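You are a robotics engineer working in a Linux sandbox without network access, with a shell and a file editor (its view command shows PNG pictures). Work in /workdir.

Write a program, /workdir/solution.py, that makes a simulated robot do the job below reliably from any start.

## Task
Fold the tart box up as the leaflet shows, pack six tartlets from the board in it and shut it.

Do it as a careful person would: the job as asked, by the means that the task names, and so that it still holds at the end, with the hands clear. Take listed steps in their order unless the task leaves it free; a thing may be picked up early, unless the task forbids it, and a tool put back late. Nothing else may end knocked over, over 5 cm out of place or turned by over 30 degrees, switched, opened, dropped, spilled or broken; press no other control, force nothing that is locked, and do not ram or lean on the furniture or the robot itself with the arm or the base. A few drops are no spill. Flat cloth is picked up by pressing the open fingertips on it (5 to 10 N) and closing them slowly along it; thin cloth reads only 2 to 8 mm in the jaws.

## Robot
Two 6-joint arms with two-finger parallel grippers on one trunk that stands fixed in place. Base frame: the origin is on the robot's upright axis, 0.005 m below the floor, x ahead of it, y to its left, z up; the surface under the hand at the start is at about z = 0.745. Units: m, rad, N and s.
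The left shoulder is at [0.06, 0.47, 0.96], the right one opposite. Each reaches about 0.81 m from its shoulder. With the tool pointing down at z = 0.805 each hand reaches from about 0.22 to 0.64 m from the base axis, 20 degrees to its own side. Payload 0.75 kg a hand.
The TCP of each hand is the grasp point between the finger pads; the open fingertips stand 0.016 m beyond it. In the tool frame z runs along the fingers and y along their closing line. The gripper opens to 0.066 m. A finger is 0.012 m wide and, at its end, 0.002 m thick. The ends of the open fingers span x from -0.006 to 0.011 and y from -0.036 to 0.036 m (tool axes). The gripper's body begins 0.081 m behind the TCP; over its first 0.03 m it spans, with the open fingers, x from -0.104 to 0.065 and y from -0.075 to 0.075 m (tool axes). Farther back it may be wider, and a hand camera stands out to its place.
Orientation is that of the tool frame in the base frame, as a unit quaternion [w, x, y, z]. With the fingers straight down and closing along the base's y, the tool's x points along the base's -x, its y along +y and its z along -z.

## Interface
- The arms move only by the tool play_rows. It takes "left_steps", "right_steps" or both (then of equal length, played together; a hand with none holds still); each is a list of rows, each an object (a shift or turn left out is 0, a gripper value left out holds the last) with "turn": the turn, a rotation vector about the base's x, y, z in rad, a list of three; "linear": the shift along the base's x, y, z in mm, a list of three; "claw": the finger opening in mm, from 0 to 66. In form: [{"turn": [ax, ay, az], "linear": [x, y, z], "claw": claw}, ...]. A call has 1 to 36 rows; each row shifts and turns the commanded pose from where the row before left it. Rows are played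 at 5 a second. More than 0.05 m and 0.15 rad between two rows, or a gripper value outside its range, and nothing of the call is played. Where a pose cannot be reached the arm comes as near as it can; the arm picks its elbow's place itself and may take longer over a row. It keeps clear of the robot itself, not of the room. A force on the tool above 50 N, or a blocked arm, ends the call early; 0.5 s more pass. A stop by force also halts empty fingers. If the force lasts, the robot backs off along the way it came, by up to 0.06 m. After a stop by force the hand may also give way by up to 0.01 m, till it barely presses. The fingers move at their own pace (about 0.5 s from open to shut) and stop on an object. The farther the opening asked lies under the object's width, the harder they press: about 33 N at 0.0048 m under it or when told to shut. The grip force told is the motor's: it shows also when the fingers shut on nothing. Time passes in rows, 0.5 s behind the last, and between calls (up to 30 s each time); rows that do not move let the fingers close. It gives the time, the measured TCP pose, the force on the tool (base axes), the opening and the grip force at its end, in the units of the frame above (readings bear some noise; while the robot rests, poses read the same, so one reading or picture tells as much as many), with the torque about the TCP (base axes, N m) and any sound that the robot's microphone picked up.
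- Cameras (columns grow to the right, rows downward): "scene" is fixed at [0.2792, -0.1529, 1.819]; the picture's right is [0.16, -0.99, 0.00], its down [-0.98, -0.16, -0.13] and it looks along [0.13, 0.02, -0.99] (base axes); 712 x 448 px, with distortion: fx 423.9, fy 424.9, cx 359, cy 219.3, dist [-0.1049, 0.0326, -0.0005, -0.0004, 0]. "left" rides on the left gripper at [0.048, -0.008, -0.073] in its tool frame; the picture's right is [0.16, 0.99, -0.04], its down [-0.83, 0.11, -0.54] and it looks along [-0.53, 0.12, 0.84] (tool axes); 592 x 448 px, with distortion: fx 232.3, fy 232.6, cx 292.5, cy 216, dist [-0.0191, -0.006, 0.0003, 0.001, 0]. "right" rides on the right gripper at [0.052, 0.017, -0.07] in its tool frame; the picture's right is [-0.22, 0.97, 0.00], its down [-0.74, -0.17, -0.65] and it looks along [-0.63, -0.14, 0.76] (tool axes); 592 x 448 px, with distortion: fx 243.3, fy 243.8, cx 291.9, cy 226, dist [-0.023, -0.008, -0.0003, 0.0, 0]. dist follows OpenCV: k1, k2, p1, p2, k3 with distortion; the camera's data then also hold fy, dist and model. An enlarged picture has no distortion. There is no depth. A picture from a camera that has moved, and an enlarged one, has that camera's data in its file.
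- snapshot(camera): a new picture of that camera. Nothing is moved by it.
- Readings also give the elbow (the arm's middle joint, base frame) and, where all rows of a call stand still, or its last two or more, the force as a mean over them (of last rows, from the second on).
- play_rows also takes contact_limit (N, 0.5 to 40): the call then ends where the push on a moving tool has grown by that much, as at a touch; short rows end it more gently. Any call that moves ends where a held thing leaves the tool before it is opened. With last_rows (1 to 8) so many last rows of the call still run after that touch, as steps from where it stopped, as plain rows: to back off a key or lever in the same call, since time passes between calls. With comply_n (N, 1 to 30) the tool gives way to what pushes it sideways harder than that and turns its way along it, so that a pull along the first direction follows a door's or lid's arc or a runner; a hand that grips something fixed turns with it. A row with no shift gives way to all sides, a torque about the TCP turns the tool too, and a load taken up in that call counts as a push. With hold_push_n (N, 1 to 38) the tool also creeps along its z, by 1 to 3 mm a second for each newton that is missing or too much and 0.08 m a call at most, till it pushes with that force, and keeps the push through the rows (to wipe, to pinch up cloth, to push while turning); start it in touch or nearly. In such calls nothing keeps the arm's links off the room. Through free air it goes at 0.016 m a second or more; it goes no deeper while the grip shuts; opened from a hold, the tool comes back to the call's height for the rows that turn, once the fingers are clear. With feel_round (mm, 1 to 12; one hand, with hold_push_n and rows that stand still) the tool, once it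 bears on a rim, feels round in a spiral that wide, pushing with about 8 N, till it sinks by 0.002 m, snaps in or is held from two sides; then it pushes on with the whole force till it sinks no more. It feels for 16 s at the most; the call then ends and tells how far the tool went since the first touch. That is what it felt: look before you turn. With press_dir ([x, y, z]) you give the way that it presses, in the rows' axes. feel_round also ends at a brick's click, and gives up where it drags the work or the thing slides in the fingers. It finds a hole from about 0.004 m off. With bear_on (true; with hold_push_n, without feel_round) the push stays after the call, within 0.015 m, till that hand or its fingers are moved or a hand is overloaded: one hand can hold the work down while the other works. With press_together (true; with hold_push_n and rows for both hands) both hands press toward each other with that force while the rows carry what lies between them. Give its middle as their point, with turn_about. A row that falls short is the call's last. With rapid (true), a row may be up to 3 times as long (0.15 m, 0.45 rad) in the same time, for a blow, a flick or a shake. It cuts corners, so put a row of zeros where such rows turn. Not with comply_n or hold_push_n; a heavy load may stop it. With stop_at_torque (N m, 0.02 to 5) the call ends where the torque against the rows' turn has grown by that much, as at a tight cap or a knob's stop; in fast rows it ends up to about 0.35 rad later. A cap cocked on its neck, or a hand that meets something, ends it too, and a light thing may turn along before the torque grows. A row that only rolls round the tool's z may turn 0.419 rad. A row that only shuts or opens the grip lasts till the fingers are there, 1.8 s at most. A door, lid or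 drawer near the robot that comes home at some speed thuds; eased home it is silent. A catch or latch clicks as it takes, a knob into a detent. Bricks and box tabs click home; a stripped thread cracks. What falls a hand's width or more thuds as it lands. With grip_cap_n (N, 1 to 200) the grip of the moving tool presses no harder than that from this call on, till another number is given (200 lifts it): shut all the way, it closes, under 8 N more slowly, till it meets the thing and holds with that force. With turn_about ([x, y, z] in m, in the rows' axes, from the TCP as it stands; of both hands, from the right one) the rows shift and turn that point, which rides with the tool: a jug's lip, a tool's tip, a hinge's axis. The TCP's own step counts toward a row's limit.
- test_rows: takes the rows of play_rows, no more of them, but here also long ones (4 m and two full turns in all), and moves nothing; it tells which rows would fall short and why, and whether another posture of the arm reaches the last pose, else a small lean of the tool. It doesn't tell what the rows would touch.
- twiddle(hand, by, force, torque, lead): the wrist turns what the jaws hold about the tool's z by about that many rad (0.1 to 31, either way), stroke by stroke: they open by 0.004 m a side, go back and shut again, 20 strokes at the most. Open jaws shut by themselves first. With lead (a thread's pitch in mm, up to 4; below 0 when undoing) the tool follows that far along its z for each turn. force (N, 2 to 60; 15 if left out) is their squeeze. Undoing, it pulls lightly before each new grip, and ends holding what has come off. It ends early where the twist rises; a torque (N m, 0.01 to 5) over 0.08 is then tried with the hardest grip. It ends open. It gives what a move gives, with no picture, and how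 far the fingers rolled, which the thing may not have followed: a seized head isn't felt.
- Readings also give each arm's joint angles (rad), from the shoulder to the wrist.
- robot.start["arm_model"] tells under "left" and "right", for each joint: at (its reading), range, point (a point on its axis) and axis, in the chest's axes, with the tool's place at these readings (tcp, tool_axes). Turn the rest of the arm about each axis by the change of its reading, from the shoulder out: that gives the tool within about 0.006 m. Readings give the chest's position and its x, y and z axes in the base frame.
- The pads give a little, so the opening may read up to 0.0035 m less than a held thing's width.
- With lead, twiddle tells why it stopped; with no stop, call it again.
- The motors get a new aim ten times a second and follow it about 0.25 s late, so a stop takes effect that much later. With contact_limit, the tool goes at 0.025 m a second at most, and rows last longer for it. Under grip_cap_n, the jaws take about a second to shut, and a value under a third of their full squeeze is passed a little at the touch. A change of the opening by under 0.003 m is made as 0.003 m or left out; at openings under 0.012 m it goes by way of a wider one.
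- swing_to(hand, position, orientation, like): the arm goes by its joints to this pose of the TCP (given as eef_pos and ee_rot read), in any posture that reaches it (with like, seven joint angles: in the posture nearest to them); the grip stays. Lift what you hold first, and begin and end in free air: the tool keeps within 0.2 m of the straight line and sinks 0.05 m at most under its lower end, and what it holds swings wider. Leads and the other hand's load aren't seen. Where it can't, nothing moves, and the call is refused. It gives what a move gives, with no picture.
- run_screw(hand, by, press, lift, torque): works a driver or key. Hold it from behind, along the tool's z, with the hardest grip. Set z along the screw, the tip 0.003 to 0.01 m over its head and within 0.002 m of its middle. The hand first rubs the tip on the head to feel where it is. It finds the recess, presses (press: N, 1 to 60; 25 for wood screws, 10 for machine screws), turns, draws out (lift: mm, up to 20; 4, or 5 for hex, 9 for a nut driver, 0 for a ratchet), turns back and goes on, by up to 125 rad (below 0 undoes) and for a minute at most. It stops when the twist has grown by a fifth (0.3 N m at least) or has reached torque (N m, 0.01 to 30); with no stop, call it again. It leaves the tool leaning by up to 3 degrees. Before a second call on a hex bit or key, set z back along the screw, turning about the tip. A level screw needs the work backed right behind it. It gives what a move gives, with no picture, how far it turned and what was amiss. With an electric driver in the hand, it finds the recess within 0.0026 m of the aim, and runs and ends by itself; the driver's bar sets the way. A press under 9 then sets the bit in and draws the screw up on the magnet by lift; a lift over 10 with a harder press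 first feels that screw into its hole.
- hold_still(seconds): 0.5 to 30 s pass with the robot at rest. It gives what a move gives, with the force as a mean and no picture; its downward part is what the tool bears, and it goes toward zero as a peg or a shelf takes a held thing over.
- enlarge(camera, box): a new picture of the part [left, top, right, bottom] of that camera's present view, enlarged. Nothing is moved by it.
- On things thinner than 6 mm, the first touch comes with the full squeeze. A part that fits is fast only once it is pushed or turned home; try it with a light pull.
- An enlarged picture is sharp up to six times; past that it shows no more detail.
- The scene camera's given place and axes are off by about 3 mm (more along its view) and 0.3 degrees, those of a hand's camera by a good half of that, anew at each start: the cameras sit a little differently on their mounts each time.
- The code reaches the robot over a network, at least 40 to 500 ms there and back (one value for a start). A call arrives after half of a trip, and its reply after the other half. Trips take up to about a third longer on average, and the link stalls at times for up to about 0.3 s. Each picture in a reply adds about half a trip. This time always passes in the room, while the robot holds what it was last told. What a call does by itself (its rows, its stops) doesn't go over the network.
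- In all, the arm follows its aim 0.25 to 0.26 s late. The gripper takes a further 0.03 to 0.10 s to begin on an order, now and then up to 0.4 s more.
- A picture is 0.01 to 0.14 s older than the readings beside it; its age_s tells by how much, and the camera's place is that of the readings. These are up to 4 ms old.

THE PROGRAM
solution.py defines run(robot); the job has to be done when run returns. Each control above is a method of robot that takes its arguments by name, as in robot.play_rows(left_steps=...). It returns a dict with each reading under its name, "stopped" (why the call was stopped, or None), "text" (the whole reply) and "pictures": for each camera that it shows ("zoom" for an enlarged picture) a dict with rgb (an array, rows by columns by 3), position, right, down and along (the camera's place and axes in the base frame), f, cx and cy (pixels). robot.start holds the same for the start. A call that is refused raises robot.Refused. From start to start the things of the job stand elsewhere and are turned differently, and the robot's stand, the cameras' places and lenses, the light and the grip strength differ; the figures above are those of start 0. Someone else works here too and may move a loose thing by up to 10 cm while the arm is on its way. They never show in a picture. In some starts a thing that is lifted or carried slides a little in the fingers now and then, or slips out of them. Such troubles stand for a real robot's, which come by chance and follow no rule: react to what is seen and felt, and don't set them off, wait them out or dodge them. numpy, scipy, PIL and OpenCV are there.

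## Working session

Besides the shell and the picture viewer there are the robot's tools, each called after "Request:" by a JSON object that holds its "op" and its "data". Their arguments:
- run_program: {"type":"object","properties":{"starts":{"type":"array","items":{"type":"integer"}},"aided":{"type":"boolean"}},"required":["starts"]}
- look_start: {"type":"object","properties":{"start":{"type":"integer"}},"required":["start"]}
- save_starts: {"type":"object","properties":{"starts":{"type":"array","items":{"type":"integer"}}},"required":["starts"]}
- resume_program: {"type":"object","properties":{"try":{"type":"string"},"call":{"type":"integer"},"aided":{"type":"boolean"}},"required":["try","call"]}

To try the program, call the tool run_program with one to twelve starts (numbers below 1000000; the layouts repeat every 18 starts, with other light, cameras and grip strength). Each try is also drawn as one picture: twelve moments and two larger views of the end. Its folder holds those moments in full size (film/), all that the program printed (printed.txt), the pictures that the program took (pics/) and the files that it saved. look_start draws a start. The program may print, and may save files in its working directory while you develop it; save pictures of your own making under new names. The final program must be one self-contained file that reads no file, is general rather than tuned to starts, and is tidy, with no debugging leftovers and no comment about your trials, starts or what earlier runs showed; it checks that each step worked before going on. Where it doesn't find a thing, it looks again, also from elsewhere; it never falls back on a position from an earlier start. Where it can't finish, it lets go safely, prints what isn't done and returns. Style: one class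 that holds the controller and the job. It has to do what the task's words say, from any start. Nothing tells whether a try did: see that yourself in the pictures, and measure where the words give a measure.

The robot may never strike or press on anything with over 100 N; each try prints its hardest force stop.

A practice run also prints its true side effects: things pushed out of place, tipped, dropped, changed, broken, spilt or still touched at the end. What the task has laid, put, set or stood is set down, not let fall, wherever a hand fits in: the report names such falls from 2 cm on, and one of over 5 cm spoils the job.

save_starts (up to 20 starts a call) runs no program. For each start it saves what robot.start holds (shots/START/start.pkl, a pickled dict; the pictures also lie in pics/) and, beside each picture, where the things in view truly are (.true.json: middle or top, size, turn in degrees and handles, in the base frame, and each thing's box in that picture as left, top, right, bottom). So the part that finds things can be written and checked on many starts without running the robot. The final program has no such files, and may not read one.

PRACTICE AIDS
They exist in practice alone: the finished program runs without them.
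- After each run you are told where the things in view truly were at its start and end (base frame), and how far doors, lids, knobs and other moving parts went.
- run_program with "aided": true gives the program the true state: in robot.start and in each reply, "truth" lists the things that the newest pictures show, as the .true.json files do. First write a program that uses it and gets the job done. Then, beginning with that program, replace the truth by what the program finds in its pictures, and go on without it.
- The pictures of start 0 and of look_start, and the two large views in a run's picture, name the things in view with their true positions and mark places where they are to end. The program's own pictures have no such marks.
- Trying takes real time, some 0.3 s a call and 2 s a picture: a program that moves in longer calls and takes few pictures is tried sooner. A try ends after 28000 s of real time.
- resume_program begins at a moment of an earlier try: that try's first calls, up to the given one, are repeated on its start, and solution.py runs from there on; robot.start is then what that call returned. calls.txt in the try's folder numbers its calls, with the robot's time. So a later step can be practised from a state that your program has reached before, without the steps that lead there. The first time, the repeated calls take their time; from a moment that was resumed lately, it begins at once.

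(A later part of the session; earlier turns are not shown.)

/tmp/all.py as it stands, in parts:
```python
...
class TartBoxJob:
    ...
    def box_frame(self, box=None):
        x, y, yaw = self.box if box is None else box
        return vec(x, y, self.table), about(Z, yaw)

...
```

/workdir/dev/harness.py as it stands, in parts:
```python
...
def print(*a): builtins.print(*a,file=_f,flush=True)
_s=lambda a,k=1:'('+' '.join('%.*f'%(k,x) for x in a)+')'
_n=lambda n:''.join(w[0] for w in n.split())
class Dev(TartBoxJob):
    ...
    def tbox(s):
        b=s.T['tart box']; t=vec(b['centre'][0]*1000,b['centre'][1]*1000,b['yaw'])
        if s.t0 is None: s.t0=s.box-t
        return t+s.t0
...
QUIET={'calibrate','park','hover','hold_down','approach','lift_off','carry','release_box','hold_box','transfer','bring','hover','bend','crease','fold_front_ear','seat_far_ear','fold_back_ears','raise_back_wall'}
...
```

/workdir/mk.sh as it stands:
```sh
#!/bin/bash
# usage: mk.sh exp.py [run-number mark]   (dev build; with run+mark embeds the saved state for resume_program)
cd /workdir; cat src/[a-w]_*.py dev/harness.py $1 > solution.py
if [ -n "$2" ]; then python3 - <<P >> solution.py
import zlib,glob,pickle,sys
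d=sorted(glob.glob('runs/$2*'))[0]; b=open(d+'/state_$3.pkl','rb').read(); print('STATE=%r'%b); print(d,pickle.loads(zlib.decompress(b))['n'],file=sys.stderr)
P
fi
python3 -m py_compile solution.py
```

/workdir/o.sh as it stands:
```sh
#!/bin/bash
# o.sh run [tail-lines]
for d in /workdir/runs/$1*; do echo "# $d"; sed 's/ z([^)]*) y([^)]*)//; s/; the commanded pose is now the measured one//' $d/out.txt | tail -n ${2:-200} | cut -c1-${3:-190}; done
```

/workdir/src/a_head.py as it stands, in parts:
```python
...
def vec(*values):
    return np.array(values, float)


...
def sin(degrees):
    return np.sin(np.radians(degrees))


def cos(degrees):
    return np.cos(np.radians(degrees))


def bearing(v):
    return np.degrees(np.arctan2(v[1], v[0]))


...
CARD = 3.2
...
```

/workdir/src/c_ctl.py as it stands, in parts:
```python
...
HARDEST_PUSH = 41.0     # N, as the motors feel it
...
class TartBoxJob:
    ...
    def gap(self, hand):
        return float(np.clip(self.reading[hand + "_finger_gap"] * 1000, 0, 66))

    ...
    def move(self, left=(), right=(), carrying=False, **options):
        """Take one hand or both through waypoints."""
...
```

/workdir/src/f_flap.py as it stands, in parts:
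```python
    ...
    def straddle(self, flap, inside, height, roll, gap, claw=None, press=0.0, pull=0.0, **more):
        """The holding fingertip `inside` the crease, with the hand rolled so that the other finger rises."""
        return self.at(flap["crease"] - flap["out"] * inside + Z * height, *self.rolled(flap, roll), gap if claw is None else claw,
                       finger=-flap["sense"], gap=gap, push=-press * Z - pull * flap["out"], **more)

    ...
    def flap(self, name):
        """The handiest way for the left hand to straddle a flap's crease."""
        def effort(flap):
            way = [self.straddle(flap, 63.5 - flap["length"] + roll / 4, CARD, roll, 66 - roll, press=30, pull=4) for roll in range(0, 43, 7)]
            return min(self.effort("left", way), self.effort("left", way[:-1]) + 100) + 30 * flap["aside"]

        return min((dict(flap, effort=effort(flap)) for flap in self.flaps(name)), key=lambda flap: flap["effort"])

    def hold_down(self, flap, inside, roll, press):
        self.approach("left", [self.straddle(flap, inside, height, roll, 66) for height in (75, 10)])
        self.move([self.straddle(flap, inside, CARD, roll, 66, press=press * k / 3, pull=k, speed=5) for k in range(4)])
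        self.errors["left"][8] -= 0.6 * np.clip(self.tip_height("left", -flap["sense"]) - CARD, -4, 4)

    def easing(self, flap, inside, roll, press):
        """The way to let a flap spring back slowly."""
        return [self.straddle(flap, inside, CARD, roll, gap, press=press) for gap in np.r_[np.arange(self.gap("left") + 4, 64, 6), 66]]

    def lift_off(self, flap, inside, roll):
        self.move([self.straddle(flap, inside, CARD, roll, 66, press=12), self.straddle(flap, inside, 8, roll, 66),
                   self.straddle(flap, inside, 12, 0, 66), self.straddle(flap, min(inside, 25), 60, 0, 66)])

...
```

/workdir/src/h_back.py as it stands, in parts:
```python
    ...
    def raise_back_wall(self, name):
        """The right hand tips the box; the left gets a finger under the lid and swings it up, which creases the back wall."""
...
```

Request:
{"op": "run_program", "data": {"starts": [207,209,202,205,36], "aided": true}}

```text
start 207: the program ran to its end; ended at 774 s after 309 calls; force stops 0; side effects: none; picture: runs/129_start207/film.png
truly, at the start (base frame, m): tart box middle [0.326, 0.29, 0.748], turned 47.0 degrees; tartlet middle [0.468, -0.172, 0.77], turned -65.0 degrees; tart box inside top [0.325, 0.291, 0.75], turned 47.0 degrees; tartlet middle [0.392, -0.136, 0.77], turned -102.0 degrees; tartlet middle [0.35, 0.015, 0.77], turned 51.0 degrees; tartlet middle [0.444, 0.023, 0.77], turned 145.0 degrees; tartlet middle [0.36, -0.053, 0.77], turned -118.0 degrees; tartlet middle [0.455, -0.051, 0.77], turned -67.0 degrees; board middle [0.42, -0.068, 0.753], turned -177.0 degrees; tart box front wall middle [0.407, 0.214, 0.748], turned to -0.0 degrees (shut 90.0, open 0.0); tart box wall top middle [0.427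, 0.196, 0.748], turned to -0.0 degrees (shut 90.0, open 0.0); tart box right front ear middle [0.49, 0.301, 0.748], turned to -0.0 degrees (shut 90.0, open 0.0); tart box right side middle [0.408, 0.378, 0.748], turned to 0.0 degrees (shut 90.0, open 0.0); tart box inner wall middle [0.446, 0.178, 0.748], turned to 0.0 degrees (shut 90.0, open 0.0); box leaflet middle [0.65, 0.335, 0.88], turned -64.0 degrees; tart box left front ear middle [0.327, 0.125, 0.748], turned to -0.0 degrees (shut 90.0, open 0.0)
truly, at the end (base frame, m): tart box middle [0.39, 0.286, 0.748], turned 17.0 degrees; tartlet middle [0.468, -0.172, 0.77], turned -65.0 degrees; tart box inside top [0.389, 0.287, 0.75], turned 17.0 degrees; tartlet middle [0.392, -0.136, 0.77], turned -102.0 degrees; tartlet middle [0.35, 0.015, 0.77], turned 51.0 degrees; tartlet middle [0.444, 0.023, 0.77], turned 145.0 degrees; tartlet middle [0.36, -0.053, 0.77], turned -118.0 degrees; tartlet middle [0.455, -0.051, 0.77], turned -67.0 degrees; tart box lid flap middle [0.299, 0.588, 0.748], turned to 0.0 degrees (shut 90.0, open 0.0); tart box lid middle [0.328, 0.492, 0.748], turned to -0.0 degrees (shut 90.0, open 0.0); tart box left lid wing middle [0.222, 0.463, 0.748], turned to 0.1 degrees (shut 90.0, open 0.0); tart box right lid wing middle [0.433, 0.526, 0.748], turned to 0.0 degrees (shut 90.0, open 0.0); tart box back wall middle [0.358, 0.391, 0.748], turned to 0.0 degrees (shut 90.0, open 0.0); tart box left back ear middle [0.243, 0.356, 0.748], turned to 0.2 degrees (shut 90.0, open 0.0); tart box right back ear middle [0.459, 0.421, 0.77], turned to -4.9 degrees (shut 90.0, open 0.0)
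truly, parts that move: tart box front wall turns from 90 (shut) to 0 (open) degrees: -0 at the start, -0 to -0 on the way, 0 at the end; tart box wall top turns from 90 (shut) to 0 (open) degrees: -0 at the start, -0 to -0 on the way, -0 at the end; tart box right front ear turns from 90 (shut) to 0 (open) degrees: -0 at the start, -4.6 to -0 on the way, -4.6 at the end; tart box right side turns from 90 (shut) to 0 (open) degrees: 0 at the start, 0 to 120.8 on the way, 74.9 at the end; tart box inner wall turns from 90 (shut) to 0 (open) degrees: 0 at the start, 0 to 0 on the way, 0 at the end; tart box left front ear turns from 90 (shut) to 0 (open) degrees: -0 at the start, -0 to 0.1 on the way, 0 at the end; tart box right lid wing turns from 90 (shut) to 0 (open) degrees: 0 at the start, 0 to 0 on the way, 0 at the end; tart box right back ear turns from 90 (shut) to 0 (open) degrees: 0 at the start, -4.9 to 0 on the way, -4.9 at the end

start 209: the program ran to its end; ended at 331 s after 122 calls; force stops 0; side effects: none; picture: runs/129_start209/film.png
truly, at the start (base frame, m): tart box middle [0.281, 0.369, 0.748], turned 6.0 degrees; tartlet middle [0.422, 0.06, 0.77], turned 175.0 degrees; tart box inside top [0.281, 0.371, 0.75], turned 6.0 degrees; tartlet middle [0.357, 0.06, 0.77], turned -124.0 degrees; tartlet middle [0.434, -0.024, 0.77], turned -164.0 degrees; tartlet middle [0.526, -0.032, 0.77], turned 154.0 degrees; tartlet middle [0.492, 0.055, 0.77], turned -32.0 degrees; tartlet middle [0.365, -0.023, 0.77], turned -73.0 degrees; tart box front wall middle [0.292, 0.26, 0.748], turned to -0.0 degrees (shut 90.0, open 0.0); tart box wall top middle [0.295, 0.233, 0.748], turned to -0.0 degrees (shut 90.0, open 0.0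); tart box inner wall middle [0.297, 0.207, 0.748], turned to 0.0 degrees (shut 90.0, open 0.0); tart box right front ear middle [0.411, 0.27, 0.748], turned to -0.0 degrees (shut 90.0, open 0.0); board middle [0.432, 0.008, 0.753], turned -88.0 degrees; tart box right side middle [0.4, 0.381, 0.748], turned to 0.0 degrees (shut 90.0, open 0.0); tart box left front ear middle [0.173, 0.246, 0.748], turned to -0.0 degrees (shut 90.0, open 0.0); tart box left side middle [0.161, 0.357, 0.748], turned to 0.0 degrees (shut 90.0, open 0.0)
truly, at the end (base frame, m): tart box middle [0.392, 0.299, 0.748], turned 10.0 degrees; tartlet middle [0.422, 0.06, 0.77], turned 175.0 degrees; tart box inside top [0.392, 0.301, 0.75], turned 10.0 degrees; tartlet middle [0.357, 0.06, 0.77], turned -124.0 degrees; tartlet middle [0.434, -0.024, 0.77], turned -164.0 degrees; tartlet middle [0.526, -0.032, 0.77], turned 154.0 degrees; tartlet middle [0.492, 0.055, 0.77], turned -32.0 degrees; tartlet middle [0.365, -0.023, 0.77], turned -73.0 degrees; tart box left side middle [0.291, 0.282, 0.771], turned to 74.1 degrees (shut 90.0, open 0.0); tart box left front ear middle [0.309, 0.171, 0.771], turned to -1.0 degrees (shut 90.0, open 0.0); tart box left back ear middle [0.272, 0.39, 0.771], turned to -1.1 degrees (shut 90.0, open 0.0); tart box left lid wing middle [0.246, 0.496, 0.748], turned to 0.1 degrees (shut 90.0, open 0.0); tart box front wall middle [0.411, 0.191, 0.748], turned to 0.2 degrees (shut 90.0, open 0.0); tart box wall top middle [0.415, 0.164, 0.749], turned to -0.0 degrees (shut 90.0, open 0.0); tart box back wall middle [0.373, 0.408, 0.748], turned to -0.0 degrees (shut 90.0, open 0.0); tart box inner wall middle [0.42, 0.138, 0.749], turned to 0.0 degrees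 (shut 90.0, open 0.0)
truly, parts that move: tart box front wall turns from 90 (shut) to 0 (open) degrees: -0 at the start, -0 to 0.2 on the way, 0.2 at the end; tart box wall top turns from 90 (shut) to 0 (open) degrees: -0 at the start, -0 to -0 on the way, -0 at the end; tart box inner wall turns from 90 (shut) to 0 (open) degrees: 0 at the start, 0 to 0 on the way, 0 at the end; tart box right front ear turns from 90 (shut) to 0 (open) degrees: -0 at the start, -1 to -0 on the way, -1 at the end; tart box right side turns from 90 (shut) to 0 (open) degrees: 0 at the start, 0 to 116.1 on the way, 73.1 at the end; tart box left front ear turns from 90 (shut) to 0 (open) degrees: -0 at the start, -1 to -0 on the way, -1 at the end; tart box left side turns from 90 (shut) to 0 (open) degrees: 0 at the start, 0 to 112.6 on the way, 74.1 at the end; tart box left back ear turns from 90 (shut) to 0 (open) degrees: 0 at the start, -1.1 to 0.4 on the way, -1.1 at the end

start 202: the program ran to its end; ended at 387 s after 144 calls; force stops 0; side effects: none; picture: runs/129_start202/film.png
truly, at the start (base frame, m): tart box middle [0.302, 0.248, 0.744], turned 10.0 degrees; tartlet middle [0.395, -0.201, 0.765], turned 38.0 degrees; tart box inside top [0.302, 0.25, 0.745], turned 10.0 degrees; tartlet middle [0.413, -0.115, 0.765], turned 165.0 degrees; tartlet middle [0.329, -0.15, 0.765], turned 87.0 degrees; tartlet middle [0.358, 0.02, 0.765], turned -49.0 degrees; tartlet middle [0.442, -0.004, 0.765], turned 171.0 degrees; tartlet middle [0.354, -0.091, 0.765], turned 77.0 degrees; board middle [0.384, -0.094, 0.748], turned -12.0 degrees; tart box front wall middle [0.322, 0.14, 0.744], turned to -0.0 degrees (shut 90.0, open 0.0); tart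 box wall top middle [0.327, 0.113, 0.744], turned to -0.0 degrees (shut 90.0, open 0.0); tart box inner wall middle [0.331, 0.087, 0.744], turned to 0.0 degrees (shut 90.0, open 0.0); tart box left front ear middle [0.204, 0.116, 0.744], turned to -0.0 degrees (shut 90.0, open 0.0); tart box right front ear middle [0.44, 0.159, 0.744], turned to -0.0 degrees (shut 90.0, open 0.0); tart box left side middle [0.184, 0.226, 0.744], turned to 0.0 degrees (shut 90.0, open 0.0); tart box right side middle [0.42, 0.27, 0.744], turned to 0.0 degrees (shut 90.0, open 0.0)
truly, at the end (base frame, m): tart box middle [0.401, 0.276, 0.744], turned 4.0 degrees; tartlet middle [0.395, -0.201, 0.765], turned 38.0 degrees; tart box inside top [0.401, 0.278, 0.745], turned 4.0 degrees; tartlet middle [0.413, -0.115, 0.765], turned 165.0 degrees; tartlet middle [0.329, -0.15, 0.765], turned 87.0 degrees; tartlet middle [0.358, 0.02, 0.765], turned -49.0 degrees; tartlet middle [0.442, -0.004, 0.765], turned 171.0 degrees; tartlet middle [0.354, -0.091, 0.765], turned 77.0 degrees; tart box left lid wing middle [0.275, 0.486, 0.744], turned to 0.1 degrees (shut 90.0, open 0.0); tart box lid flap middle [0.377, 0.591, 0.744], turned to 0.0 degrees (shut 90.0, open 0.0); tart box lid middle [0.385, 0.491, 0.744], turned to 0.0 degrees (shut 90.0, open 0.0); tart box left back ear middle [0.29, 0.378, 0.766], turned to -1.1 degrees (shut 90.0, open 0.0); tart box back wall middle [0.393, 0.386, 0.744], turned to -0.0 degrees (shut 90.0, open 0.0); tart box right lid wing middle [0.495, 0.503, 0.744], turned to 0.2 degrees (shut 90.0, open 0.0); board middle [0.384, -0.094, 0.748], turned -12.0 degrees; tart box right back ear middle [0.495, 0.394, 0.767], turned to -1.1 degrees (shut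 90.0, open 0.0)
truly, parts that move: tart box front wall turns from 90 (shut) to 0 (open) degrees: -0 at the start, -0 to 0.1 on the way, 0 at the end; tart box wall top turns from 90 (shut) to 0 (open) degrees: -0 at the start, -0 to -0 on the way, -0 at the end; tart box inner wall turns from 90 (shut) to 0 (open) degrees: 0 at the start, 0 to 0 on the way, -0 at the end; tart box left front ear turns from 90 (shut) to 0 (open) degrees: -0 at the start, -1 to 0.1 on the way, -1 at the end; tart box right front ear turns from 90 (shut) to 0 (open) degrees: -0 at the start, -5.7 to -0 on the way, -1 at the end; tart box left side turns from 90 (shut) to 0 (open) degrees: 0 at the start, 0 to 112.3 on the way, 74.1 at the end; tart box right side turns from 90 (shut) to 0 (open) degrees: 0 at the start, 0 to 137.6 on the way, 76.7 at the end; tart box lid flap turns from 90 (shut) to 0 (open) degrees: 0 at the start, 0 to 0 on the way, 0 at the end

start 205: the program ran to its end; ended at 293 s after 103 calls; force stops 0; side effects: none; picture: runs/129_start205/film.png
truly, at the start (base frame, m): tart box middle [0.356, 0.135, 0.743], turned 5.0 degrees; tartlet middle [0.381, -0.291, 0.764], turned -103.0 degrees; tart box inside top [0.356, 0.137, 0.744], turned 5.0 degrees; tartlet middle [0.534, -0.231, 0.764], turned -83.0 degrees; tartlet middle [0.431, -0.163, 0.764], turned -135.0 degrees; tartlet middle [0.375, -0.195, 0.764], turned -61.0 degrees; tartlet middle [0.47, -0.267, 0.764], turned 67.0 degrees; tartlet middle [0.526, -0.128, 0.764], turned 96.0 degrees; tart box front wall middle [0.365, 0.025, 0.743], turned to -0.0 degrees (shut 90.0, open 0.0); tart box wall top middle [0.367, -0.001, 0.743], turned to -0.0 degrees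 (shut 90.0, open 0.0); tart box inner wall middle [0.369, -0.028, 0.743], turned to 0.0 degrees (shut 90.0, open 0.0); tart box left front ear middle [0.246, 0.014, 0.743], turned to -0.0 degrees (shut 90.0, open 0.0); tart box left side middle [0.236, 0.126, 0.743], turned to 0.0 degrees (shut 90.0, open 0.0); tart box right front ear middle [0.485, 0.033, 0.743], turned to -0.0 degrees (shut 90.0, open 0.0); tart box right side middle [0.476, 0.145, 0.743], turned to 0.0 degrees (shut 90.0, open 0.0); tart box back wall middle [0.347, 0.245, 0.743], turned to -0.0 degrees (shut 90.0, open 0.0)
truly, at the end (base frame, m): tart box middle [0.396, 0.249, 0.743], turned 0.0 degrees; tartlet middle [0.381, -0.291, 0.764], turned -103.0 degrees; tart box inside top [0.396, 0.251, 0.745], turned 0.0 degrees; tartlet middle [0.534, -0.231, 0.764], turned -83.0 degrees; tartlet middle [0.431, -0.163, 0.764], turned -135.0 degrees; tartlet middle [0.375, -0.195, 0.764], turned -61.0 degrees; tartlet middle [0.47, -0.267, 0.764], turned 67.0 degrees; tartlet middle [0.526, -0.128, 0.764], turned 96.0 degrees; tart box lid flap middle [0.393, 0.565, 0.743], turned to 0.0 degrees (shut 90.0, open 0.0); tart box left lid wing middle [0.284, 0.466, 0.743], turned to 0.0 degrees (shut 90.0, open 0.0); tart box lid middle [0.394, 0.464, 0.743], turned to 0.0 degrees (shut 90.0, open 0.0); tart box left back ear middle [0.292, 0.358, 0.765], turned to -1.1 degrees (shut 90.0, open 0.0); tart box right lid wing middle [0.504, 0.468, 0.743], turned to 0.0 degrees (shut 90.0, open 0.0); tart box back wall middle [0.395, 0.359, 0.743], turned to -0.0 degrees (shut 90.0, open 0.0)
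truly, parts that move: tart box front wall turns from 90 (shut) to 0 (open) degrees: -0 at the start, -0 to 0.1 on the way, 0.1 at the end; tart box wall top turns from 90 (shut) to 0 (open) degrees: -0 at the start, -0 to -0 on the way, 0 at the end; tart box inner wall turns from 90 (shut) to 0 (open) degrees: 0 at the start, 0 to 0 on the way, 0 at the end; tart box left front ear turns from 90 (shut) to 0 (open) degrees: -0 at the start, -1.1 to 0.2 on the way, -1.1 at the end; tart box left side turns from 90 (shut) to 0 (open) degrees: 0 at the start, 0 to 113.3 on the way, 74.2 at the end; tart box right front ear turns from 90 (shut) to 0 (open) degrees: -0 at the start, -1.1 to -0 on the way, -1.1 at the end; tart box right side turns from 90 (shut) to 0 (open) degrees: 0 at the start, 0 to 122.4 on the way, 73.5 at the end; tart box back wall turns from 90 (shut) to 0 (open) degrees: -0 at the start, -0 to 0.1 on the way, -0 at the end

start 36: the program ran to its end; ended at 268 s after 105 calls; force stops 0; side effects: none; picture: runs/129_start36/film.png
truly, at the start (base frame, m): tart box middle [0.489, 0.026, 0.746], turned 1.0 degrees; tartlet middle [0.425, -0.313, 0.768], turned 105.0 degrees; tart box inside top [0.489, 0.028, 0.748], turned 1.0 degrees; tartlet middle [0.349, -0.245, 0.768], turned 62.0 degrees; tartlet middle [0.51, -0.229, 0.768], turned 155.0 degrees; tartlet middle [0.356, -0.321, 0.768], turned 125.0 degrees; tartlet middle [0.518, -0.314, 0.768], turned 135.0 degrees; tartlet middle [0.426, -0.248, 0.768], turned 60.0 degrees; tart box left side middle [0.369, 0.024, 0.746], turned to 0.0 degrees (shut 90.0, open 0.0); tart box left back ear middle [0.366, 0.133, 0.746], turned to 0.0 degrees (shut 90.0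, open 0.0); tart box left front ear middle [0.372, -0.089, 0.746], turned to -0.0 degrees (shut 90.0, open 0.0); board middle [0.438, -0.294, 0.751], turned 87.0 degrees; tart box back wall middle [0.486, 0.137, 0.746], turned to -0.0 degrees (shut 90.0, open 0.0); tart box front wall middle [0.491, -0.084, 0.746], turned to -0.0 degrees (shut 90.0, open 0.0); tart box left lid wing middle [0.374, 0.242, 0.746], turned to 0.0 degrees (shut 90.0, open 0.0); tart box wall top middle [0.492, -0.111, 0.746], turned to -0.0 degrees (shut 90.0, open 0.0)
truly, at the end (base frame, m): tart box middle [0.386, 0.252, 0.746], turned -1.0 degrees; tartlet middle [0.425, -0.313, 0.768], turned 105.0 degrees; tart box inside top [0.387, 0.254, 0.748], turned -1.0 degrees; tartlet middle [0.349, -0.245, 0.768], turned 62.0 degrees; tartlet middle [0.51, -0.229, 0.768], turned 155.0 degrees; tartlet middle [0.356, -0.321, 0.768], turned 125.0 degrees; tartlet middle [0.518, -0.314, 0.768], turned 135.0 degrees; tartlet middle [0.426, -0.248, 0.768], turned 60.0 degrees; tart box left side middle [0.284, 0.254, 0.769], turned to 75.3 degrees (shut 90.0, open 0.0); tart box left front ear middle [0.281, 0.142, 0.769], turned to -1.1 degrees (shut 90.0, open 0.0); tart box left back ear middle [0.286, 0.364, 0.769], turned to -1.2 degrees (shut 90.0, open 0.0); board middle [0.438, -0.294, 0.751], turned 87.0 degrees; tart box front wall middle [0.384, 0.142, 0.746], turned to -0.0 degrees (shut 90.0, open 0.0); tart box left lid wing middle [0.281, 0.473, 0.746], turned to 0.0 degrees (shut 90.0, open 0.0); tart box wall top middle [0.383, 0.115, 0.746], turned to 0.0 degrees (shut 90.0, open 0.0); tart box inner wall middle [0.383, 0.089, 0.746], turned to -0.0 degrees (shut 90.0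, open 0.0)
truly, parts that move: tart box left side turns from 90 (shut) to 0 (open) degrees: 0 at the start, 0 to 132.6 on the way, 75.3 at the end; tart box left back ear turns from 90 (shut) to 0 (open) degrees: 0 at the start, -1.2 to 0 on the way, -1.2 at the end; tart box left front ear turns from 90 (shut) to 0 (open) degrees: -0 at the start, -1.1 to -0 on the way, -1.1 at the end; tart box back wall turns from 90 (shut) to 0 (open) degrees: -0 at the start, -0.1 to 0.3 on the way, -0 at the end; tart box front wall turns from 90 (shut) to 0 (open) degrees: -0 at the start, -0 to 0.3 on the way, -0 at the end; tart box left lid wing turns from 90 (shut) to 0 (open) degrees: 0 at the start, 0 to 0 on the way, 0 at the end; tart box wall top turns from 90 (shut) to 0 (open) degrees: -0 at the start, -0 to -0 on the way, 0 at the end; tart box lid turns from 90 (shut) to 0 (open) degrees: 0 at the start, -0.3 to 0.1 on the way, 0.1 at the end
```

```bash
cd /workdir && for d in runs/129*; do echo "# $d"; grep -E "pry|Trouble|!!|look" $d/out.txt | sed 's/ L([^)]*)([^)]*)//; s/ [0-9]*\/[0-9][0-9][0-9]//' | cut -c1-70 | cut -d' ' -f2- | sed 's/pry: //' | tr '\n' ';'; echo; done
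cat > dev/x5.py <<'E'
AIDED=False
QUIET-={'raise_back_wall'}; SPLIT={'raise_back_wall':2}
def exp(g):
    g.raise_back_wall('back wall')
E
./mk.sh dev/x5.py 122_start211 flat
```

```text
# runs/129_start202
look (0 1 -0)  180/27 ;look (0 -0 0) rs~0 275/30 ;F(12 -2 34) g61.2/7 box=(-3 0 1) rs=1;F(5 -0 27) g45.2/0 box=(-8 1 1) rs=17;F(-3 3 23) g63.5/0 box=(-8 0 1);look (-8 1 0) rs~17 229/34 box=0;F(12 -2 32) g57.8/6 box=(-5 0 1) rs=19;F(5 -1 29) g48.6/7 box=(-6 0 1) rs=63;F(-2 3 32) g65.4/0 rs=30;F(2 2 39) g49.4/4 box=(-5 0 1) rs=31;F(5 -2 27) g36.5/0 rs=88;F(-1 2 18) g63.8/0 rs=44;look (-4 1 0) rs~46 243/30 box=0;F(5 -2 25) g47.9/2 box=(-2 -1 1) rs=58;F(4 0 24) g16.7/8 box=(-2 0 1) rfe=-6 rs=138 rbe=-6;F(-4 3 32) g65.7/1 box=(-5 -0 1) rfe=0 rs=72 rbe=0;look (-5 1 -0) rs~73 207/44 box=0;look (2 3 -2)  236/88 ;look (0 -1 -1) rs~74 233/88 rfe=-1 rs=77 rbe=-1;look (1 -1 0) ls~-5 ;F(-9 2 26) g57.4/7 box=(2 1 1) ls=2;F(-6 -0 22) g46.7/0 box=(6 -0 1) ls=0;F(4 -4 18) g64.6/0 ;look (5 0 -0) ls~-4 box=0;F(-9 2 24) g59.7/7 ls=2;F(-5 -1 20) g45.2/0 box=(2 -1 0) ls=0;F(5 -3 21) g64.2/0 ;look (2 -2 -0) ls~-5 box=0;F(-10 2 25) g60.4/6 ls=2;F(-5 -1 20) g44.5/0 ls=1;F(6 -2 17) g64.6/0 ;look (1 -1 -0) ls~-3 ;F(-9 3 27) g60.0/6 box=(3 -2 -0) ls=3;F(-10 1 25) g48.6/7 box=(8 -2 -0) ls=40;F(2 -3 18) g65.4/0 box=(9 -2 -0) ls=18;F(2 -2 12) g47.5/0 box=(8 -1 -0);F(-11 2 27) g41.4/10 box=(12 -1 1) ls=58;F(0 -2 20) g65.7/0 box=(12 -1 -0) ls=27;F(1 -0 20) g41.0/2 box=(14 -1 -0); !! ['stopped in row 17 (left hand): the held thing left the tool; th;F(-0 -1 24) g21.7/0 ls=99;F(3 -1 23) g63.5/0 ls=54;look (14 -1 -0) ls~57 box=0;look (3 -1 1)  185/94 box=(2 0 1);look (2 -1 0) ls~69 249/85 box=0 lfe=-1 ls=74 lbe=-1;
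# runs/129_start205
look (0 0 -0)  321/4 ;look (0 0 0) rs~-1 427/30 ;F(15 -6 35) g61.3/6 box=(-2 0 -0) rs=1;F(9 -3 43) g56.4/12 box=(-5 -1 -0) rs=45;F(-6 6 28) g65.9/0 rs=22;F(2 1 31) g54.0/10 box=(-2 -1 -0);F(7 -3 23) g40.2/9 box=(-11 -0 -0) rs=69;F(-4 4 26) g65.7/0 box=(-15 0 -0) rs=34;F(-2 4 30) g40.9/2 box=(-14 0 -0);F(3 2 30) g36.4/11 box=(-16 0 -0) rs=72;F(-3 3 26) g65.9/0 box=(-17 0 -0) rs=36;look (-17 0 1) rs~39 365/16 box=0;F(5 -1 22) g50.8/4 rs=48;F(2 2 28) g21.4/0 rs=122;F(-2 3 17) g63.6/0 rs=63;look (-0 0 0) rs~66 348/4 ;look (-1 2 -0) rs~77 242/14 rfe=-1 rs=74 rbe=-1;look (4 -2 0)  280/41 ;look (-0 -0 -0) ls~2 361/74 ;F(-8 2 28) g61.5/6 box=(4 -0 -1) ls=2;F(-8 1 30) g56.3/12 box=(8 -1 -1) ls=45;F(5 -2 21) g65.9/0 box=(6 -0 -1) ls=22;F(2 -3 18) g54.7/11 box=(4 -0 -1);F(-6 -0 32) g45.1/11 ls=76;F(2 -1 21) g65.9/0 ls=37;F(1 -0 23) g43.7/6 ls=43;F(-3 0 24) g20.4/0 ls=113;F(4 -3 23) g62.4/0 ls=60;look (2 0 -1) ls~63 322/84 box=0;look (0 -1 1) ls~77 342/38 lfe=-1 ls=74 lbe=-1;
# runs/129_start207
look (0 0 -0)  221/0 ;look (0 -0 0) rs~-0 357/0 ;F(14 -9 24) g59.9/5 rs=2;F(7 -4 26) g45.6/0 rs=0;F(2 -3 18) g63.8/0 ;look (-0 -0 0) rs~-0 351/8 ;F(12 -5 23) g59.8/4 rs=2;F(7 -4 26) g42.4/0 rs=0;F(0 -0 22) g63.4/0 ;look (-0 -0 0) rs~-0 352/8 ;F(13 -6 31) g60.2/7 rs=2;F(7 -3 29) g46.1/0 rs=0;F(3 -3 18) g63.8/0 ;look (-0 0 0) rs~0 349/9 ;F(13 -9 28) g59.8/5 rs=2;F(7 -3 28) g42.5/0 rs=0;F(2 -4 18) g64.0/0 ;look (-0 -0 0) rs~0 352/8 ;F(12 -6 28) g60.1/4 rs=2;F(8 -4 27) g44.0/0 rs=7;F(2 -2 20) g63.7/0 ;folding the right side: the right side won't come up;look (-0 0 0) rs~7 221/0 ;look (0 -0 -0) rs~6 347/9 ;F(14 -8 28) g58.3/5 rs=9;F(12 -3 27) g49.2/9 box=(-1 -1 0) rs=48;F(2 4 32) g65.0/0 rs=24;F(4 2 36) g48.7/4 rs=28;F(8 -4 25) g34.6/0 rs=88;F(4 -5 19) g63.4/0 rs=45;look (-2 -0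 0) rs~47 343/11 box=0;look (-1 6 -2)  279/62 rs=48;look (-2 6 -1)  271/63 rs=49;look (1 1 -0) rs~78 309/14 rfe=-5 rs=75 rbe=-5;look (4 -2 -0)  279/28 ;look (-0 -0 -0) ls~0 396/43 ;F(-10 5 35) g59.0/7 ls=2;F(-8 -0 26) g46.6/0 ls=0;F(2 -3 20) g64.3/0 ;look (0 -0 -0) ls~-1 400/21 ;F(-12 9 38) g57.4/6 ls=2;F(-8 1 23) g46.2/0 ls=0;F(0 -2 19) g64.0/0 ;look (0 -0 -0) ls~0 398/29 ;F(-9 5 32) g58.2/6 ls=2;F(-9 3 24) g44.8/0 ls=0;F(1 -2 20) g64.0/0 ;look (0 -0 -0) ls~-0 403/32 ;F(-10 7 32) g58.6/7 ls=2;F(-6 -0 20) g43.2/0 ls=0;F(2 -4 18) g64.1/0 ;look (0 0 -0) ls~-1 400/27 ;F(-9 2 31) g60.8/6 ls=2;F(-8 -2 20) g46.4/0 ls=0;F(1 -4 18) g64.2/0 ;folding the left side: the left side won't come up;look (0 0 -0) ls~1 279/37 ;look (0 -1 0) ls~0 396/39 ;F(-8 2 27) g61.6/6 ls=2;F(-6 -1 17) g45.8/0 ls=0;F(4 -5 14) g64.4/0 ;look (0 -0 -0) ls~-0 394/39 ;F(-10 3 28) g59.9/7 ls=2;F(-6 -2 20) g44.9/0 ls=0;F(4 -6 18) g64.6/0 ;look (0 -0 -0) ls~-1 400/38 ;F(-8 2 26) g61.8/7 ls=2;F(-7 -1 17) g43.2/0 ls=0;F(2 -3 17) g64.3/0 ;look (0 0 -0) ls~-0 400/35 ;F(-9 -1 27) g61.0/6 ls=2;F(-5 -2 19) g46.4/0 ls=0;F(1 -2 17) g64.8/0 ;look (0 -0 -0) ls~-0 402/31 ;F(-11 5 27) g58.1/6 ls=2;F(-8 1 20) g42.8/0 ls=0;F(0 -5 17) g64.1/0 ;folding the left side: the left side won't come up;look (0 0 -0) ls~1 280/41 ;look (2 0 -1)  274/25 ;look (0 -0 -0) ls~-0 397/21 ;F(-11 5 32) g60.4/5 ls=2;F(-7 1 23) g43.4/0 ls=0;F(3 -4 22) g64.2/0 ;look (0 -0 -0) ls~-1 403/16 ;F(-8 3 27) g62.0/6 ls=2;F(-6 -1 22) g46.6/0 ls=0;F(4 -7 17) g64.7/0 ;look (0 0 -0) ls~-1 404/17 ;F(-10 1 36) g61.4/8 ls=2;F(-5 -2 19) g43.6/0 ls=0;F(3 -6 16) g64.3/0 ;look (0 -0 -0) ls~-1 402/14 ;F(-8 1 29) g61.4/7 ls=2;F(-5 1 19) g46.3/0 ls=0;F(3 -2 18) g64.6/0 ;look (0 -0 -0) ls~-1 400/21 ;F(-11 4 31) g61.3/6 ls=2;F(-8 -1 19) g43.1/0 ls=0;F(2 -6 17) g64.4/0 ;folding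 the left side: the left side won't come up;look (0 0 -0) ls~1 277/39 ;
# runs/129_start209
look (0 0 -0)  238/13 ;look (-0 0 -0) rs~0 337/15 ;F(15 -2 32) g59.4/6 box=(-3 0 0) rs=1;F(7 -0 26) g47.3/8 box=(-10 1 0) rs=36;F(-1 1 32) g65.5/0 box=(-11 1 0) rs=15;F(1 1 35) g48.7/5 box=(-9 1 0);F(9 0 24) g42.6/10 box=(-13 -1 1) rs=55;F(-1 1 30) g65.5/0 rs=24;F(2 2 35) g42.0/6 box=(-11 -1 1);F(6 -2 25) g22.0/0 box=(-13 -1 1) rs=98;F(-1 1 18) g63.8/0 rs=50;look (-13 -1 2) rs~53 303/15 box=0;look (1 -2 -2)  288/32 ;look (1 1 -0) rs~77 343/15 rfe=-1 rs=74 rbe=-1;look (4 -2 -0)  290/13 ;look (-0 0 -0) ls~3 403/63 ;F(-13 3 31) g60.0/6 ls=2;F(-6 0 22) g43.2/0 ls=0;F(5 -4 22) g64.4/0 ;look (1 -0 -0) ls~2 397/67 ;F(-13 6 33) g61.2/5 ls=2;F(-7 2 23) g42.9/0 ;F(2 -2 22) g64.1/0 ;look (0 -0 -0) ls~5 395/70 ;F(-13 6 36) g59.2/6 ls=4;F(-12 3 27) g48.7/8 box=(4 1 -0) ls=40;F(-4 -2 26) g65.0/0 ls=17;F(-1 -0 19) g48.1/2 ;F(-13 4 31) g43.5/10 ls=62;F(-5 -2 27) g64.4/0 ls=30;F(-1 -0 26) g40.6/4 box=(6 2 -0) ls=32;F(-7 1 22) g20.6/0 box=(7 2 -0) ls=102;F(1 -2 20) g63.2/0 ls=54;look (8 1 0) ls~57 358/89 box=0;look (7 -3 2)  260/43 box=(-3 1 -0) rs=73;look (7 -4 2)  261/42 box=(-2 1 -0);look (1 -1 1) ls~77 275/43 box=0 lfe=-1 ls=74 lbe=-1;
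# runs/129_start36
look (0 -0 0)  336/16 ;look (-0 0 -0) ls~2 533/17 ;F(-8 2 29) g62.6/7 box=(6 1 0);F(-4 -2 26) g47.6/9 box=(11 3 0) ls=38;F(1 1 29) g65.6/0 box=(12 3 0) ls=18;F(1 -3 22) g48.0/1 box=(11 4 0);F(-6 -0 29) g43.8/9 box=(12 4 0) ls=61;F(1 -0 29) g65.2/0 box=(13 4 0) ls=29;F(-3 -0 26) g40.8/5 box=(13 5 0);F(-10 5 33) g36.6/9 box=(15 5 1) ls=77;F(2 -0 27) g65.6/0 box=(16 5 1) ls=37;look (13 4 0) ls~39 522/19 box=0;F(-5 0 30) g50.4/7 ls=52;F(-5 -0 24) g17.8/3 box=(-2 4 1) ls=133;F(9 -6 25) g63.6/0 box=(-1 4 1) ls=68;look (-3 5 0) ls~70 494/42 box=0;look (1 1 0)  167/60 ;look (0 -0 0) ls~78 223/20 ls=76 lbe=-1 lfe=-1;look (0 -0 0) rs~-0 282/76 ;F(13 -3 37) g63.2/4 box=(-4 1 -0);F(6 -2 42) g57.8/11 box=(-5 1 -0) rs=46;F(-7 3 29) g66.0/1 box=(-2 -0 -0) rs=23;F(-2 2 26) g56.4/10 box=(2 -0 -0); !! ['stopped in row 15 (left hand): the held thing left the tool; th; !! ['stopped (left hand): the held thing left the tool; the commande;F(4 -0 22) g37.0/1 box=(-17 2 -1) ls=75 rs=70;F(-4 2 19) g64.4/0 rs=46;look (-17 2 -1) rs~5 188/92 box=0;look (-1 2 -1) rs~78 188/13 rbe=-1 rs=74 rfe=-1;runs/122_start211 264
```

Request:
{"op": "resume_program", "data": {"try": "122_start211", "call": 264, "aided": true}}

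```text
start 211: the program ran to its end; ended at 799 s after 20 calls; force stops 0; side effects: none; picture: runs/130_start211/film.png
truly, at the start (base frame, m): tart box middle [0.41, 0.185, 0.734], turned 2.0 degrees; tartlet middle [0.46, -0.077, 0.755], turned -155.0 degrees; tart box inside top [0.41, 0.186, 0.736], turned 2.0 degrees; tartlet middle [0.536, -0.173, 0.755], turned 121.0 degrees; tartlet middle [0.547, -0.06, 0.755], turned 45.0 degrees; tartlet middle [0.446, -0.147, 0.755], turned -62.0 degrees; tartlet middle [0.377, -0.162, 0.755], turned -76.0 degrees; tartlet middle [0.396, -0.04, 0.755], turned -115.0 degrees; tart box left side middle [0.29, 0.18, 0.734], turned to 0.0 degrees (shut 90.0, open 0.0); tart box back wall middle [0.406, 0.295, 0.734], turned to -0.0 degrees (shut 90.0, open 0.0); tart box left back ear middle [0.286, 0.29, 0.734], turned to 0.0 degrees (shut 90.0, open 0.0); tart box front wall middle [0.414, 0.075, 0.734], turned to -0.0 degrees (shut 90.0, open 0.0); tart box left front ear middle [0.294, 0.068, 0.734], turned to -0.0 degrees (shut 90.0, open 0.0); tart box wall top middle [0.415, 0.048, 0.734], turned to -0.0 degrees (shut 90.0, open 0.0); tart box right side middle [0.53, 0.189, 0.734], turned to 0.0 degrees (shut 90.0, open 0.0); tart box inner wall middle [0.416, 0.021, 0.734], turned to 0.0 degrees (shut 90.0, open 0.0)
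truly, at the end (base frame, m): tart box middle [0.398, 0.187, 0.734], turned 0.0 degrees; tartlet middle [0.46, -0.077, 0.755], turned -155.0 degrees; tart box inside top [0.398, 0.189, 0.736], turned 0.0 degrees; tartlet middle [0.536, -0.173, 0.755], turned 121.0 degrees; tartlet middle [0.547, -0.06, 0.755], turned 45.0 degrees; tartlet middle [0.446, -0.147, 0.755], turned -62.0 degrees; tartlet middle [0.377, -0.162, 0.755], turned -76.0 degrees; tartlet middle [0.396, -0.04, 0.755], turned -115.0 degrees; tart box lid flap middle [0.399, 0.466, 0.844], turned to 54.5 degrees (shut 90.0, open 0.0); tart box left front ear middle [0.33, 0.104, 0.758], turned to 89.6 degrees (shut 90.0, open 0.0); tart box wall top middle [0.397, 0.104, 0.781], turned to 94.1 degrees (shut 90.0, open 0.0); tart box front wall middle [0.397, 0.1, 0.758], turned to 89.4 degrees (shut 90.0, open 0.0); tart box inner wall middle [0.397, 0.107, 0.758], turned to 85.0 degrees (shut 90.0, open 0.0); tart box left side middle [0.301, 0.187, 0.758], turned to 89.7 degrees (shut 90.0, open 0.0); tart box lid middle [0.399, 0.389, 0.79], turned to -1.5 degrees (shut 90.0, open 0.0); tart box left lid wing middle [0.308, 0.385, 0.808], turned to 94.0 degrees (shut 90.0, open 0.0)
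truly, parts that move: tart box left side turns from 90 (shut) to 0 (open) degrees: 0 at the start, 0 to 107 on the way, 89.7 at the end; tart box back wall turns from 90 (shut) to 0 (open) degrees: -0 at the start, -2 to 0.5 on the way, -1.6 at the end; tart box left back ear turns from 90 (shut) to 0 (open) degrees: 0 at the start, -1.1 to 89.7 on the way, 89.4 at the end; tart box front wall turns from 90 (shut) to 0 (open) degrees: -0 at the start, -5.7 to 91.5 on the way, 89.4 at the end; tart box left front ear turns from 90 (shut) to 0 (open) degrees: -0 at the start, -1.1 to 152.9 on the way, 89.6 at the end; tart box wall top turns from 90 (shut) to 0 (open) degrees: -0 at the start, -1 to 98 on the way, 94.1 at the end; tart box right side turns from 90 (shut) to 0 (open) degrees: 0 at the start, 0 to 114.5 on the way, 89.7 at the end; tart box inner wall turns from 90 (shut) to 0 (open) degrees: 0 at the start, -0.4 to 109.7 on the way, 85 at the end
```

```bash
cd /workdir && ./o.sh 130 30 150
```

```text
# /workdir/runs/130_start211
268 look (-2 -0 -0)  260/88 
269 raise_back_wall: R(-96.5 -49.4 35.0) F(5 10 -4) g1.9/22 box=0tilt3 bw=-2
272 raise_back_wall: L(2.1 287.1 12.4)(2.0 234.8 55.8) F(4 5 -4) g65.9/0 box=(1 -4 -1)tilt2 bw=2 l=1
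273 raise_back_wall: R(-92.7 -48.9 31.4) F(-4 -11 18) g1.9/22 box=(4 -3 -0) bw=4 l=3
274 raise_back_wall: L(1.2 269.7 71.3)(1.1 217.4 114.6) F(5 3 -4) g65.9/0 rF(-3 -11 16) bw=14 l=12
275 raise_back_wall: L(0.9 232.6 129.4)(0.7 180.3 172.7) F(-1 1 -5) g65.9/0 rF(-3 -10 16) box=(4 -3 -1) bw=32 l=13
276 raise_back_wall: L(1.0 180.3 171.3)(0.7 128.0 214.6) F(-0 2 -4) g65.9/0 rF(-3 -9 16) bw=51
277 raise_back_wall: L(0.1 115.6 192.3)(-0.2 63.4 235.7) F(-1 2 -3) g65.9/0 rF(-3 -9 15) box=(5 -3 -1) bw=72 l=12
278 raise_back_wall: L(0.5 67.8 190.8)(0.4 15.7 234.3) F(-5 2 -0) g65.9/1 rF(-3 -10 16) bw=87 l=11
279 raise_back_wall: L(1.4 120.4 192.4)(1.2 68.4 236.0) F(7 -1 -1) g65.9/0 rF(-4 -9 16) bw=75 l=7
280 raise_back_wall: L(0.7 183.9 166.2)(0.7 131.7 209.7) F(2 -0 3) g65.9/0 rF(-3 -9 16) bw=56 l=4
281 raise_back_wall: L(-0.3 235.1 122.6)(0.1 182.9 166.0) F(1 0 3) g65.9/0 rF(-4 -8 15) bw=39 l=1
282 raise_back_wall: L(0.2 291.4 67.7)(0.5 239.5 111.5) F(-4 -1 2) g65.9/0 rF(-4 -8 16) box=(5 -2 -1) bw=31 lf=62 l=0
283 raise_back_wall: L(1.4 331.7 89.5)(1.0 279.4 132.9) F(-1 -1 -3) g65.9/0 rF(-3 -9 15) bw=27 lf=54 l=-2
== mark end 284 t=799
```

```bash
cd /workdir && cat > dev/x4.py <<'E'
AIDED=False; HARDEST_PUSH=46
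def probe(g,flap,squeeze,pull,press,step,const,parts):
    L,name=flap['length'],flap['name']; g.quiet=True; inside=63.5-L; g.vigour['left']=1
    g.hold_down(flap,inside,-2.3,12); B=g.box_frame()[1]
    def P(a,pr,pu):
        e=vec(inside+L*cos(a),L*sin(a)-2.7); gap=np.linalg.norm(e)-1
        return g.straddle(flap,inside,CARD,bearing(e),gap,48 if const else gap-12,pr,pu)
    st=lambda:' |%.0f g%.1f/%.0f F%s'%(g.T[name]['now'],g.gap('left'),g.reading['left_grip_force'],_s((g.reading['left_contact_force']@B)@np.c_[flap['out'],Z],0))
    g.move([P(0,12,1)]*8+[P(2,12,1),P(2,press-8,pull-3)],grip_cap_n=6)
    o='%s sk%d sq%g pu%g pr%g st%g c%d:'%(_n(name),flap['skew'],squeeze,pull,press,step,const)+st()
    for aa in np.array_split(np.r_[2,2,np.arange(2,35,step)],parts):
        g.vigour['left']=1
        g.move([P(a,press,pull) for a in aa],grip_cap_n=squeeze); o+=st()
        if g.reading['left_grip_force']<3: break
    roll=0.7*aa[-1]-2
    g.move(g.easing(flap,inside,roll,30)); g.lift_off(flap,inside,roll)
    print(o,'rest %.0f'%g.T[name]['now'],_s(g.tbox()-g.box,0)); g.box=g.tbox()
    return g.T[name]['now']>3
def exp(g):
    for n in ('right side','left side'):
        for v in ((13,14,46,4,0,3),(13,14,46,4,1,3),(13,14,46,1.5,1,4),(10,17,50,1.5,1,4)):
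            if probe(g,g.flap(n),*v): break
E
./mk.sh dev/x4.py 122_start207 cal
```

```text
runs/122_start207 40
```

Request:
{"op": "resume_program", "data": {"try": "122_start207", "call": 40, "aided": true}}

```text
start 207: the program ran to its end; ended at 143 s after 24 calls; force stops 0; side effects: none; picture: runs/131_start207/film.png
truly, at the start (base frame, m): tart box middle [0.326, 0.29, 0.748], turned 47.0 degrees; tartlet middle [0.468, -0.172, 0.77], turned -65.0 degrees; tart box inside top [0.325, 0.291, 0.75], turned 47.0 degrees; tartlet middle [0.392, -0.136, 0.77], turned -102.0 degrees; tartlet middle [0.35, 0.015, 0.77], turned 51.0 degrees; tartlet middle [0.444, 0.023, 0.77], turned 145.0 degrees; tartlet middle [0.36, -0.053, 0.77], turned -118.0 degrees; tartlet middle [0.455, -0.051, 0.77], turned -67.0 degrees; board middle [0.42, -0.068, 0.753], turned -177.0 degrees; tart box front wall middle [0.407, 0.214, 0.748], turned to -0.0 degrees (shut 90.0, open 0.0); tart box wall top middle [0.427, 0.196, 0.748], turned to -0.0 degrees (shut 90.0, open 0.0); tart box right front ear middle [0.49, 0.301, 0.748], turned to -0.0 degrees (shut 90.0, open 0.0); tart box right side middle [0.408, 0.378, 0.748], turned to 0.0 degrees (shut 90.0, open 0.0); tart box inner wall middle [0.446, 0.178, 0.748], turned to 0.0 degrees (shut 90.0, open 0.0); box leaflet middle [0.65, 0.335, 0.88], turned -64.0 degrees; tart box left front ear middle [0.327, 0.125, 0.748], turned to -0.0 degrees (shut 90.0, open 0.0)
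truly, at the end (base frame, m): tart box middle [0.327, 0.289, 0.748], turned 47.0 degrees; tartlet middle [0.468, -0.172, 0.77], turned -65.0 degrees; tart box inside top [0.326, 0.29, 0.75], turned 47.0 degrees; tartlet middle [0.392, -0.136, 0.77], turned -102.0 degrees; tartlet middle [0.35, 0.015, 0.77], turned 51.0 degrees; tartlet middle [0.444, 0.023, 0.77], turned 145.0 degrees; tartlet middle [0.36, -0.053, 0.77], turned -118.0 degrees; tartlet middle [0.455, -0.051, 0.77], turned -67.0 degrees; tart box left side middle [0.246, 0.201, 0.753], turned to 11.1 degrees (shut 90.0, open 0.0); tart box left front ear middle [0.328, 0.125, 0.753], turned to 0.0 degrees (shut 90.0, open 0.0); tart box left back ear middle [0.165, 0.276, 0.753], turned to 0.0 degrees (shut 90.0, open 0.0); tart box front wall middle [0.408, 0.214, 0.748], turned to 0.0 degrees (shut 90.0, open 0.0); tart box back wall middle [0.246, 0.364, 0.748], turned to 0.0 degrees (shut 90.0, open 0.0); tart box wall top middle [0.428, 0.196, 0.748], turned to -0.0 degrees (shut 90.0, open 0.0); tart box inner wall middle [0.447, 0.178, 0.748], turned to -0.0 degrees (shut 90.0, open 0.0); tart box right side middle [0.408, 0.377, 0.753], turned to 10.5 degrees (shut 90.0, open 0.0)
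truly, parts that move: tart box front wall turns from 90 (shut) to 0 (open) degrees: -0 at the start, -0 to -0 on the way, 0 at the end; tart box wall top turns from 90 (shut) to 0 (open) degrees: -0 at the start, -0 to -0 on the way, -0 at the end; tart box right front ear turns from 90 (shut) to 0 (open) degrees: -0 at the start, -0 to -0 on the way, -0 at the end; tart box right side turns from 90 (shut) to 0 (open) degrees: 0 at the start, 0 to 30.6 on the way, 10.5 at the end; tart box inner wall turns from 90 (shut) to 0 (open) degrees: 0 at the start, 0 to 0 on the way, -0 at the end; tart box left front ear turns from 90 (shut) to 0 (open) degrees: -0 at the start, -0 to -0 on the way, 0 at the end; tart box right lid wing turns from 90 (shut) to 0 (open) degrees: 0 at the start, 0 to 0 on the way, 0 at the end; tart box right back ear turns from 90 (shut) to 0 (open) degrees: 0 at the start, 0 to 0 on the way, 0 at the end
```

```bash
cd /workdir && ./o.sh 131 20 700; python3 dev/sv.py 122_start211 277 277; cat dev/sv.py | head -20
```

```text
# /workdir/runs/131_start207
rs sk0 sq13 pu14 pr46 st4 c0: |2 g59.0/4 F(16 29) |5 g58.7/12 F(17 38) |0 g45.4/0 F(12 34) rest 0 (-0 -1 0)
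rs sk0 sq13 pu14 pr46 st4 c1: |2 g57.8/4 F(17 31) |5 g57.5/12 F(19 38) |20 g56.6/12 F(17 37) |31 g54.2/11 F(14 31) rest 10 (0 -1 1)
ls sk12 sq13 pu14 pr46 st4 c0: |2 g55.2/5 F(13 29) |5 g55.0/13 F(16 39) |19 g54.1/10 F(13 37) |30 g51.2/10 F(10 38) rest 11 (1 1 -1)
== mark end 64 t=143
# sv.py run n0 n1 : servo log in the box frame
exec(open('/workdir/dev/ov.py').read())
import sys
run,a,b=sys.argv[1],int(sys.argv[2]),int(sys.argv[3]); L=logs(run); S=pickle.load(open(f'/workdir/runs/{run}/servo.pkl','rb'))
f=lambda v:'('+' '.join('%.0f'%x for x in v)+')'
for n,tag,h,qw,qm,hd,lead,push,F in S:
    if a<=n<=b:
        j,_=job(L[max(k for k in L if k<=n)]); o,B=j.box_frame(); tip=lambda q:(lambda p,R:(p+R@vec(3,0,16)-o)@B)(*j.pose(h,q))
        print(n,tag[:12],h[0],'want',f(tip(qw)) if qw is not None else None,'off',f(tip(qm)-tip(qw)) if qw is not None else '','push',f(push@B),'F',f(np.array(F)@B),'z',f(100*j.pose(h,qm)[1][:,2]@B))
```

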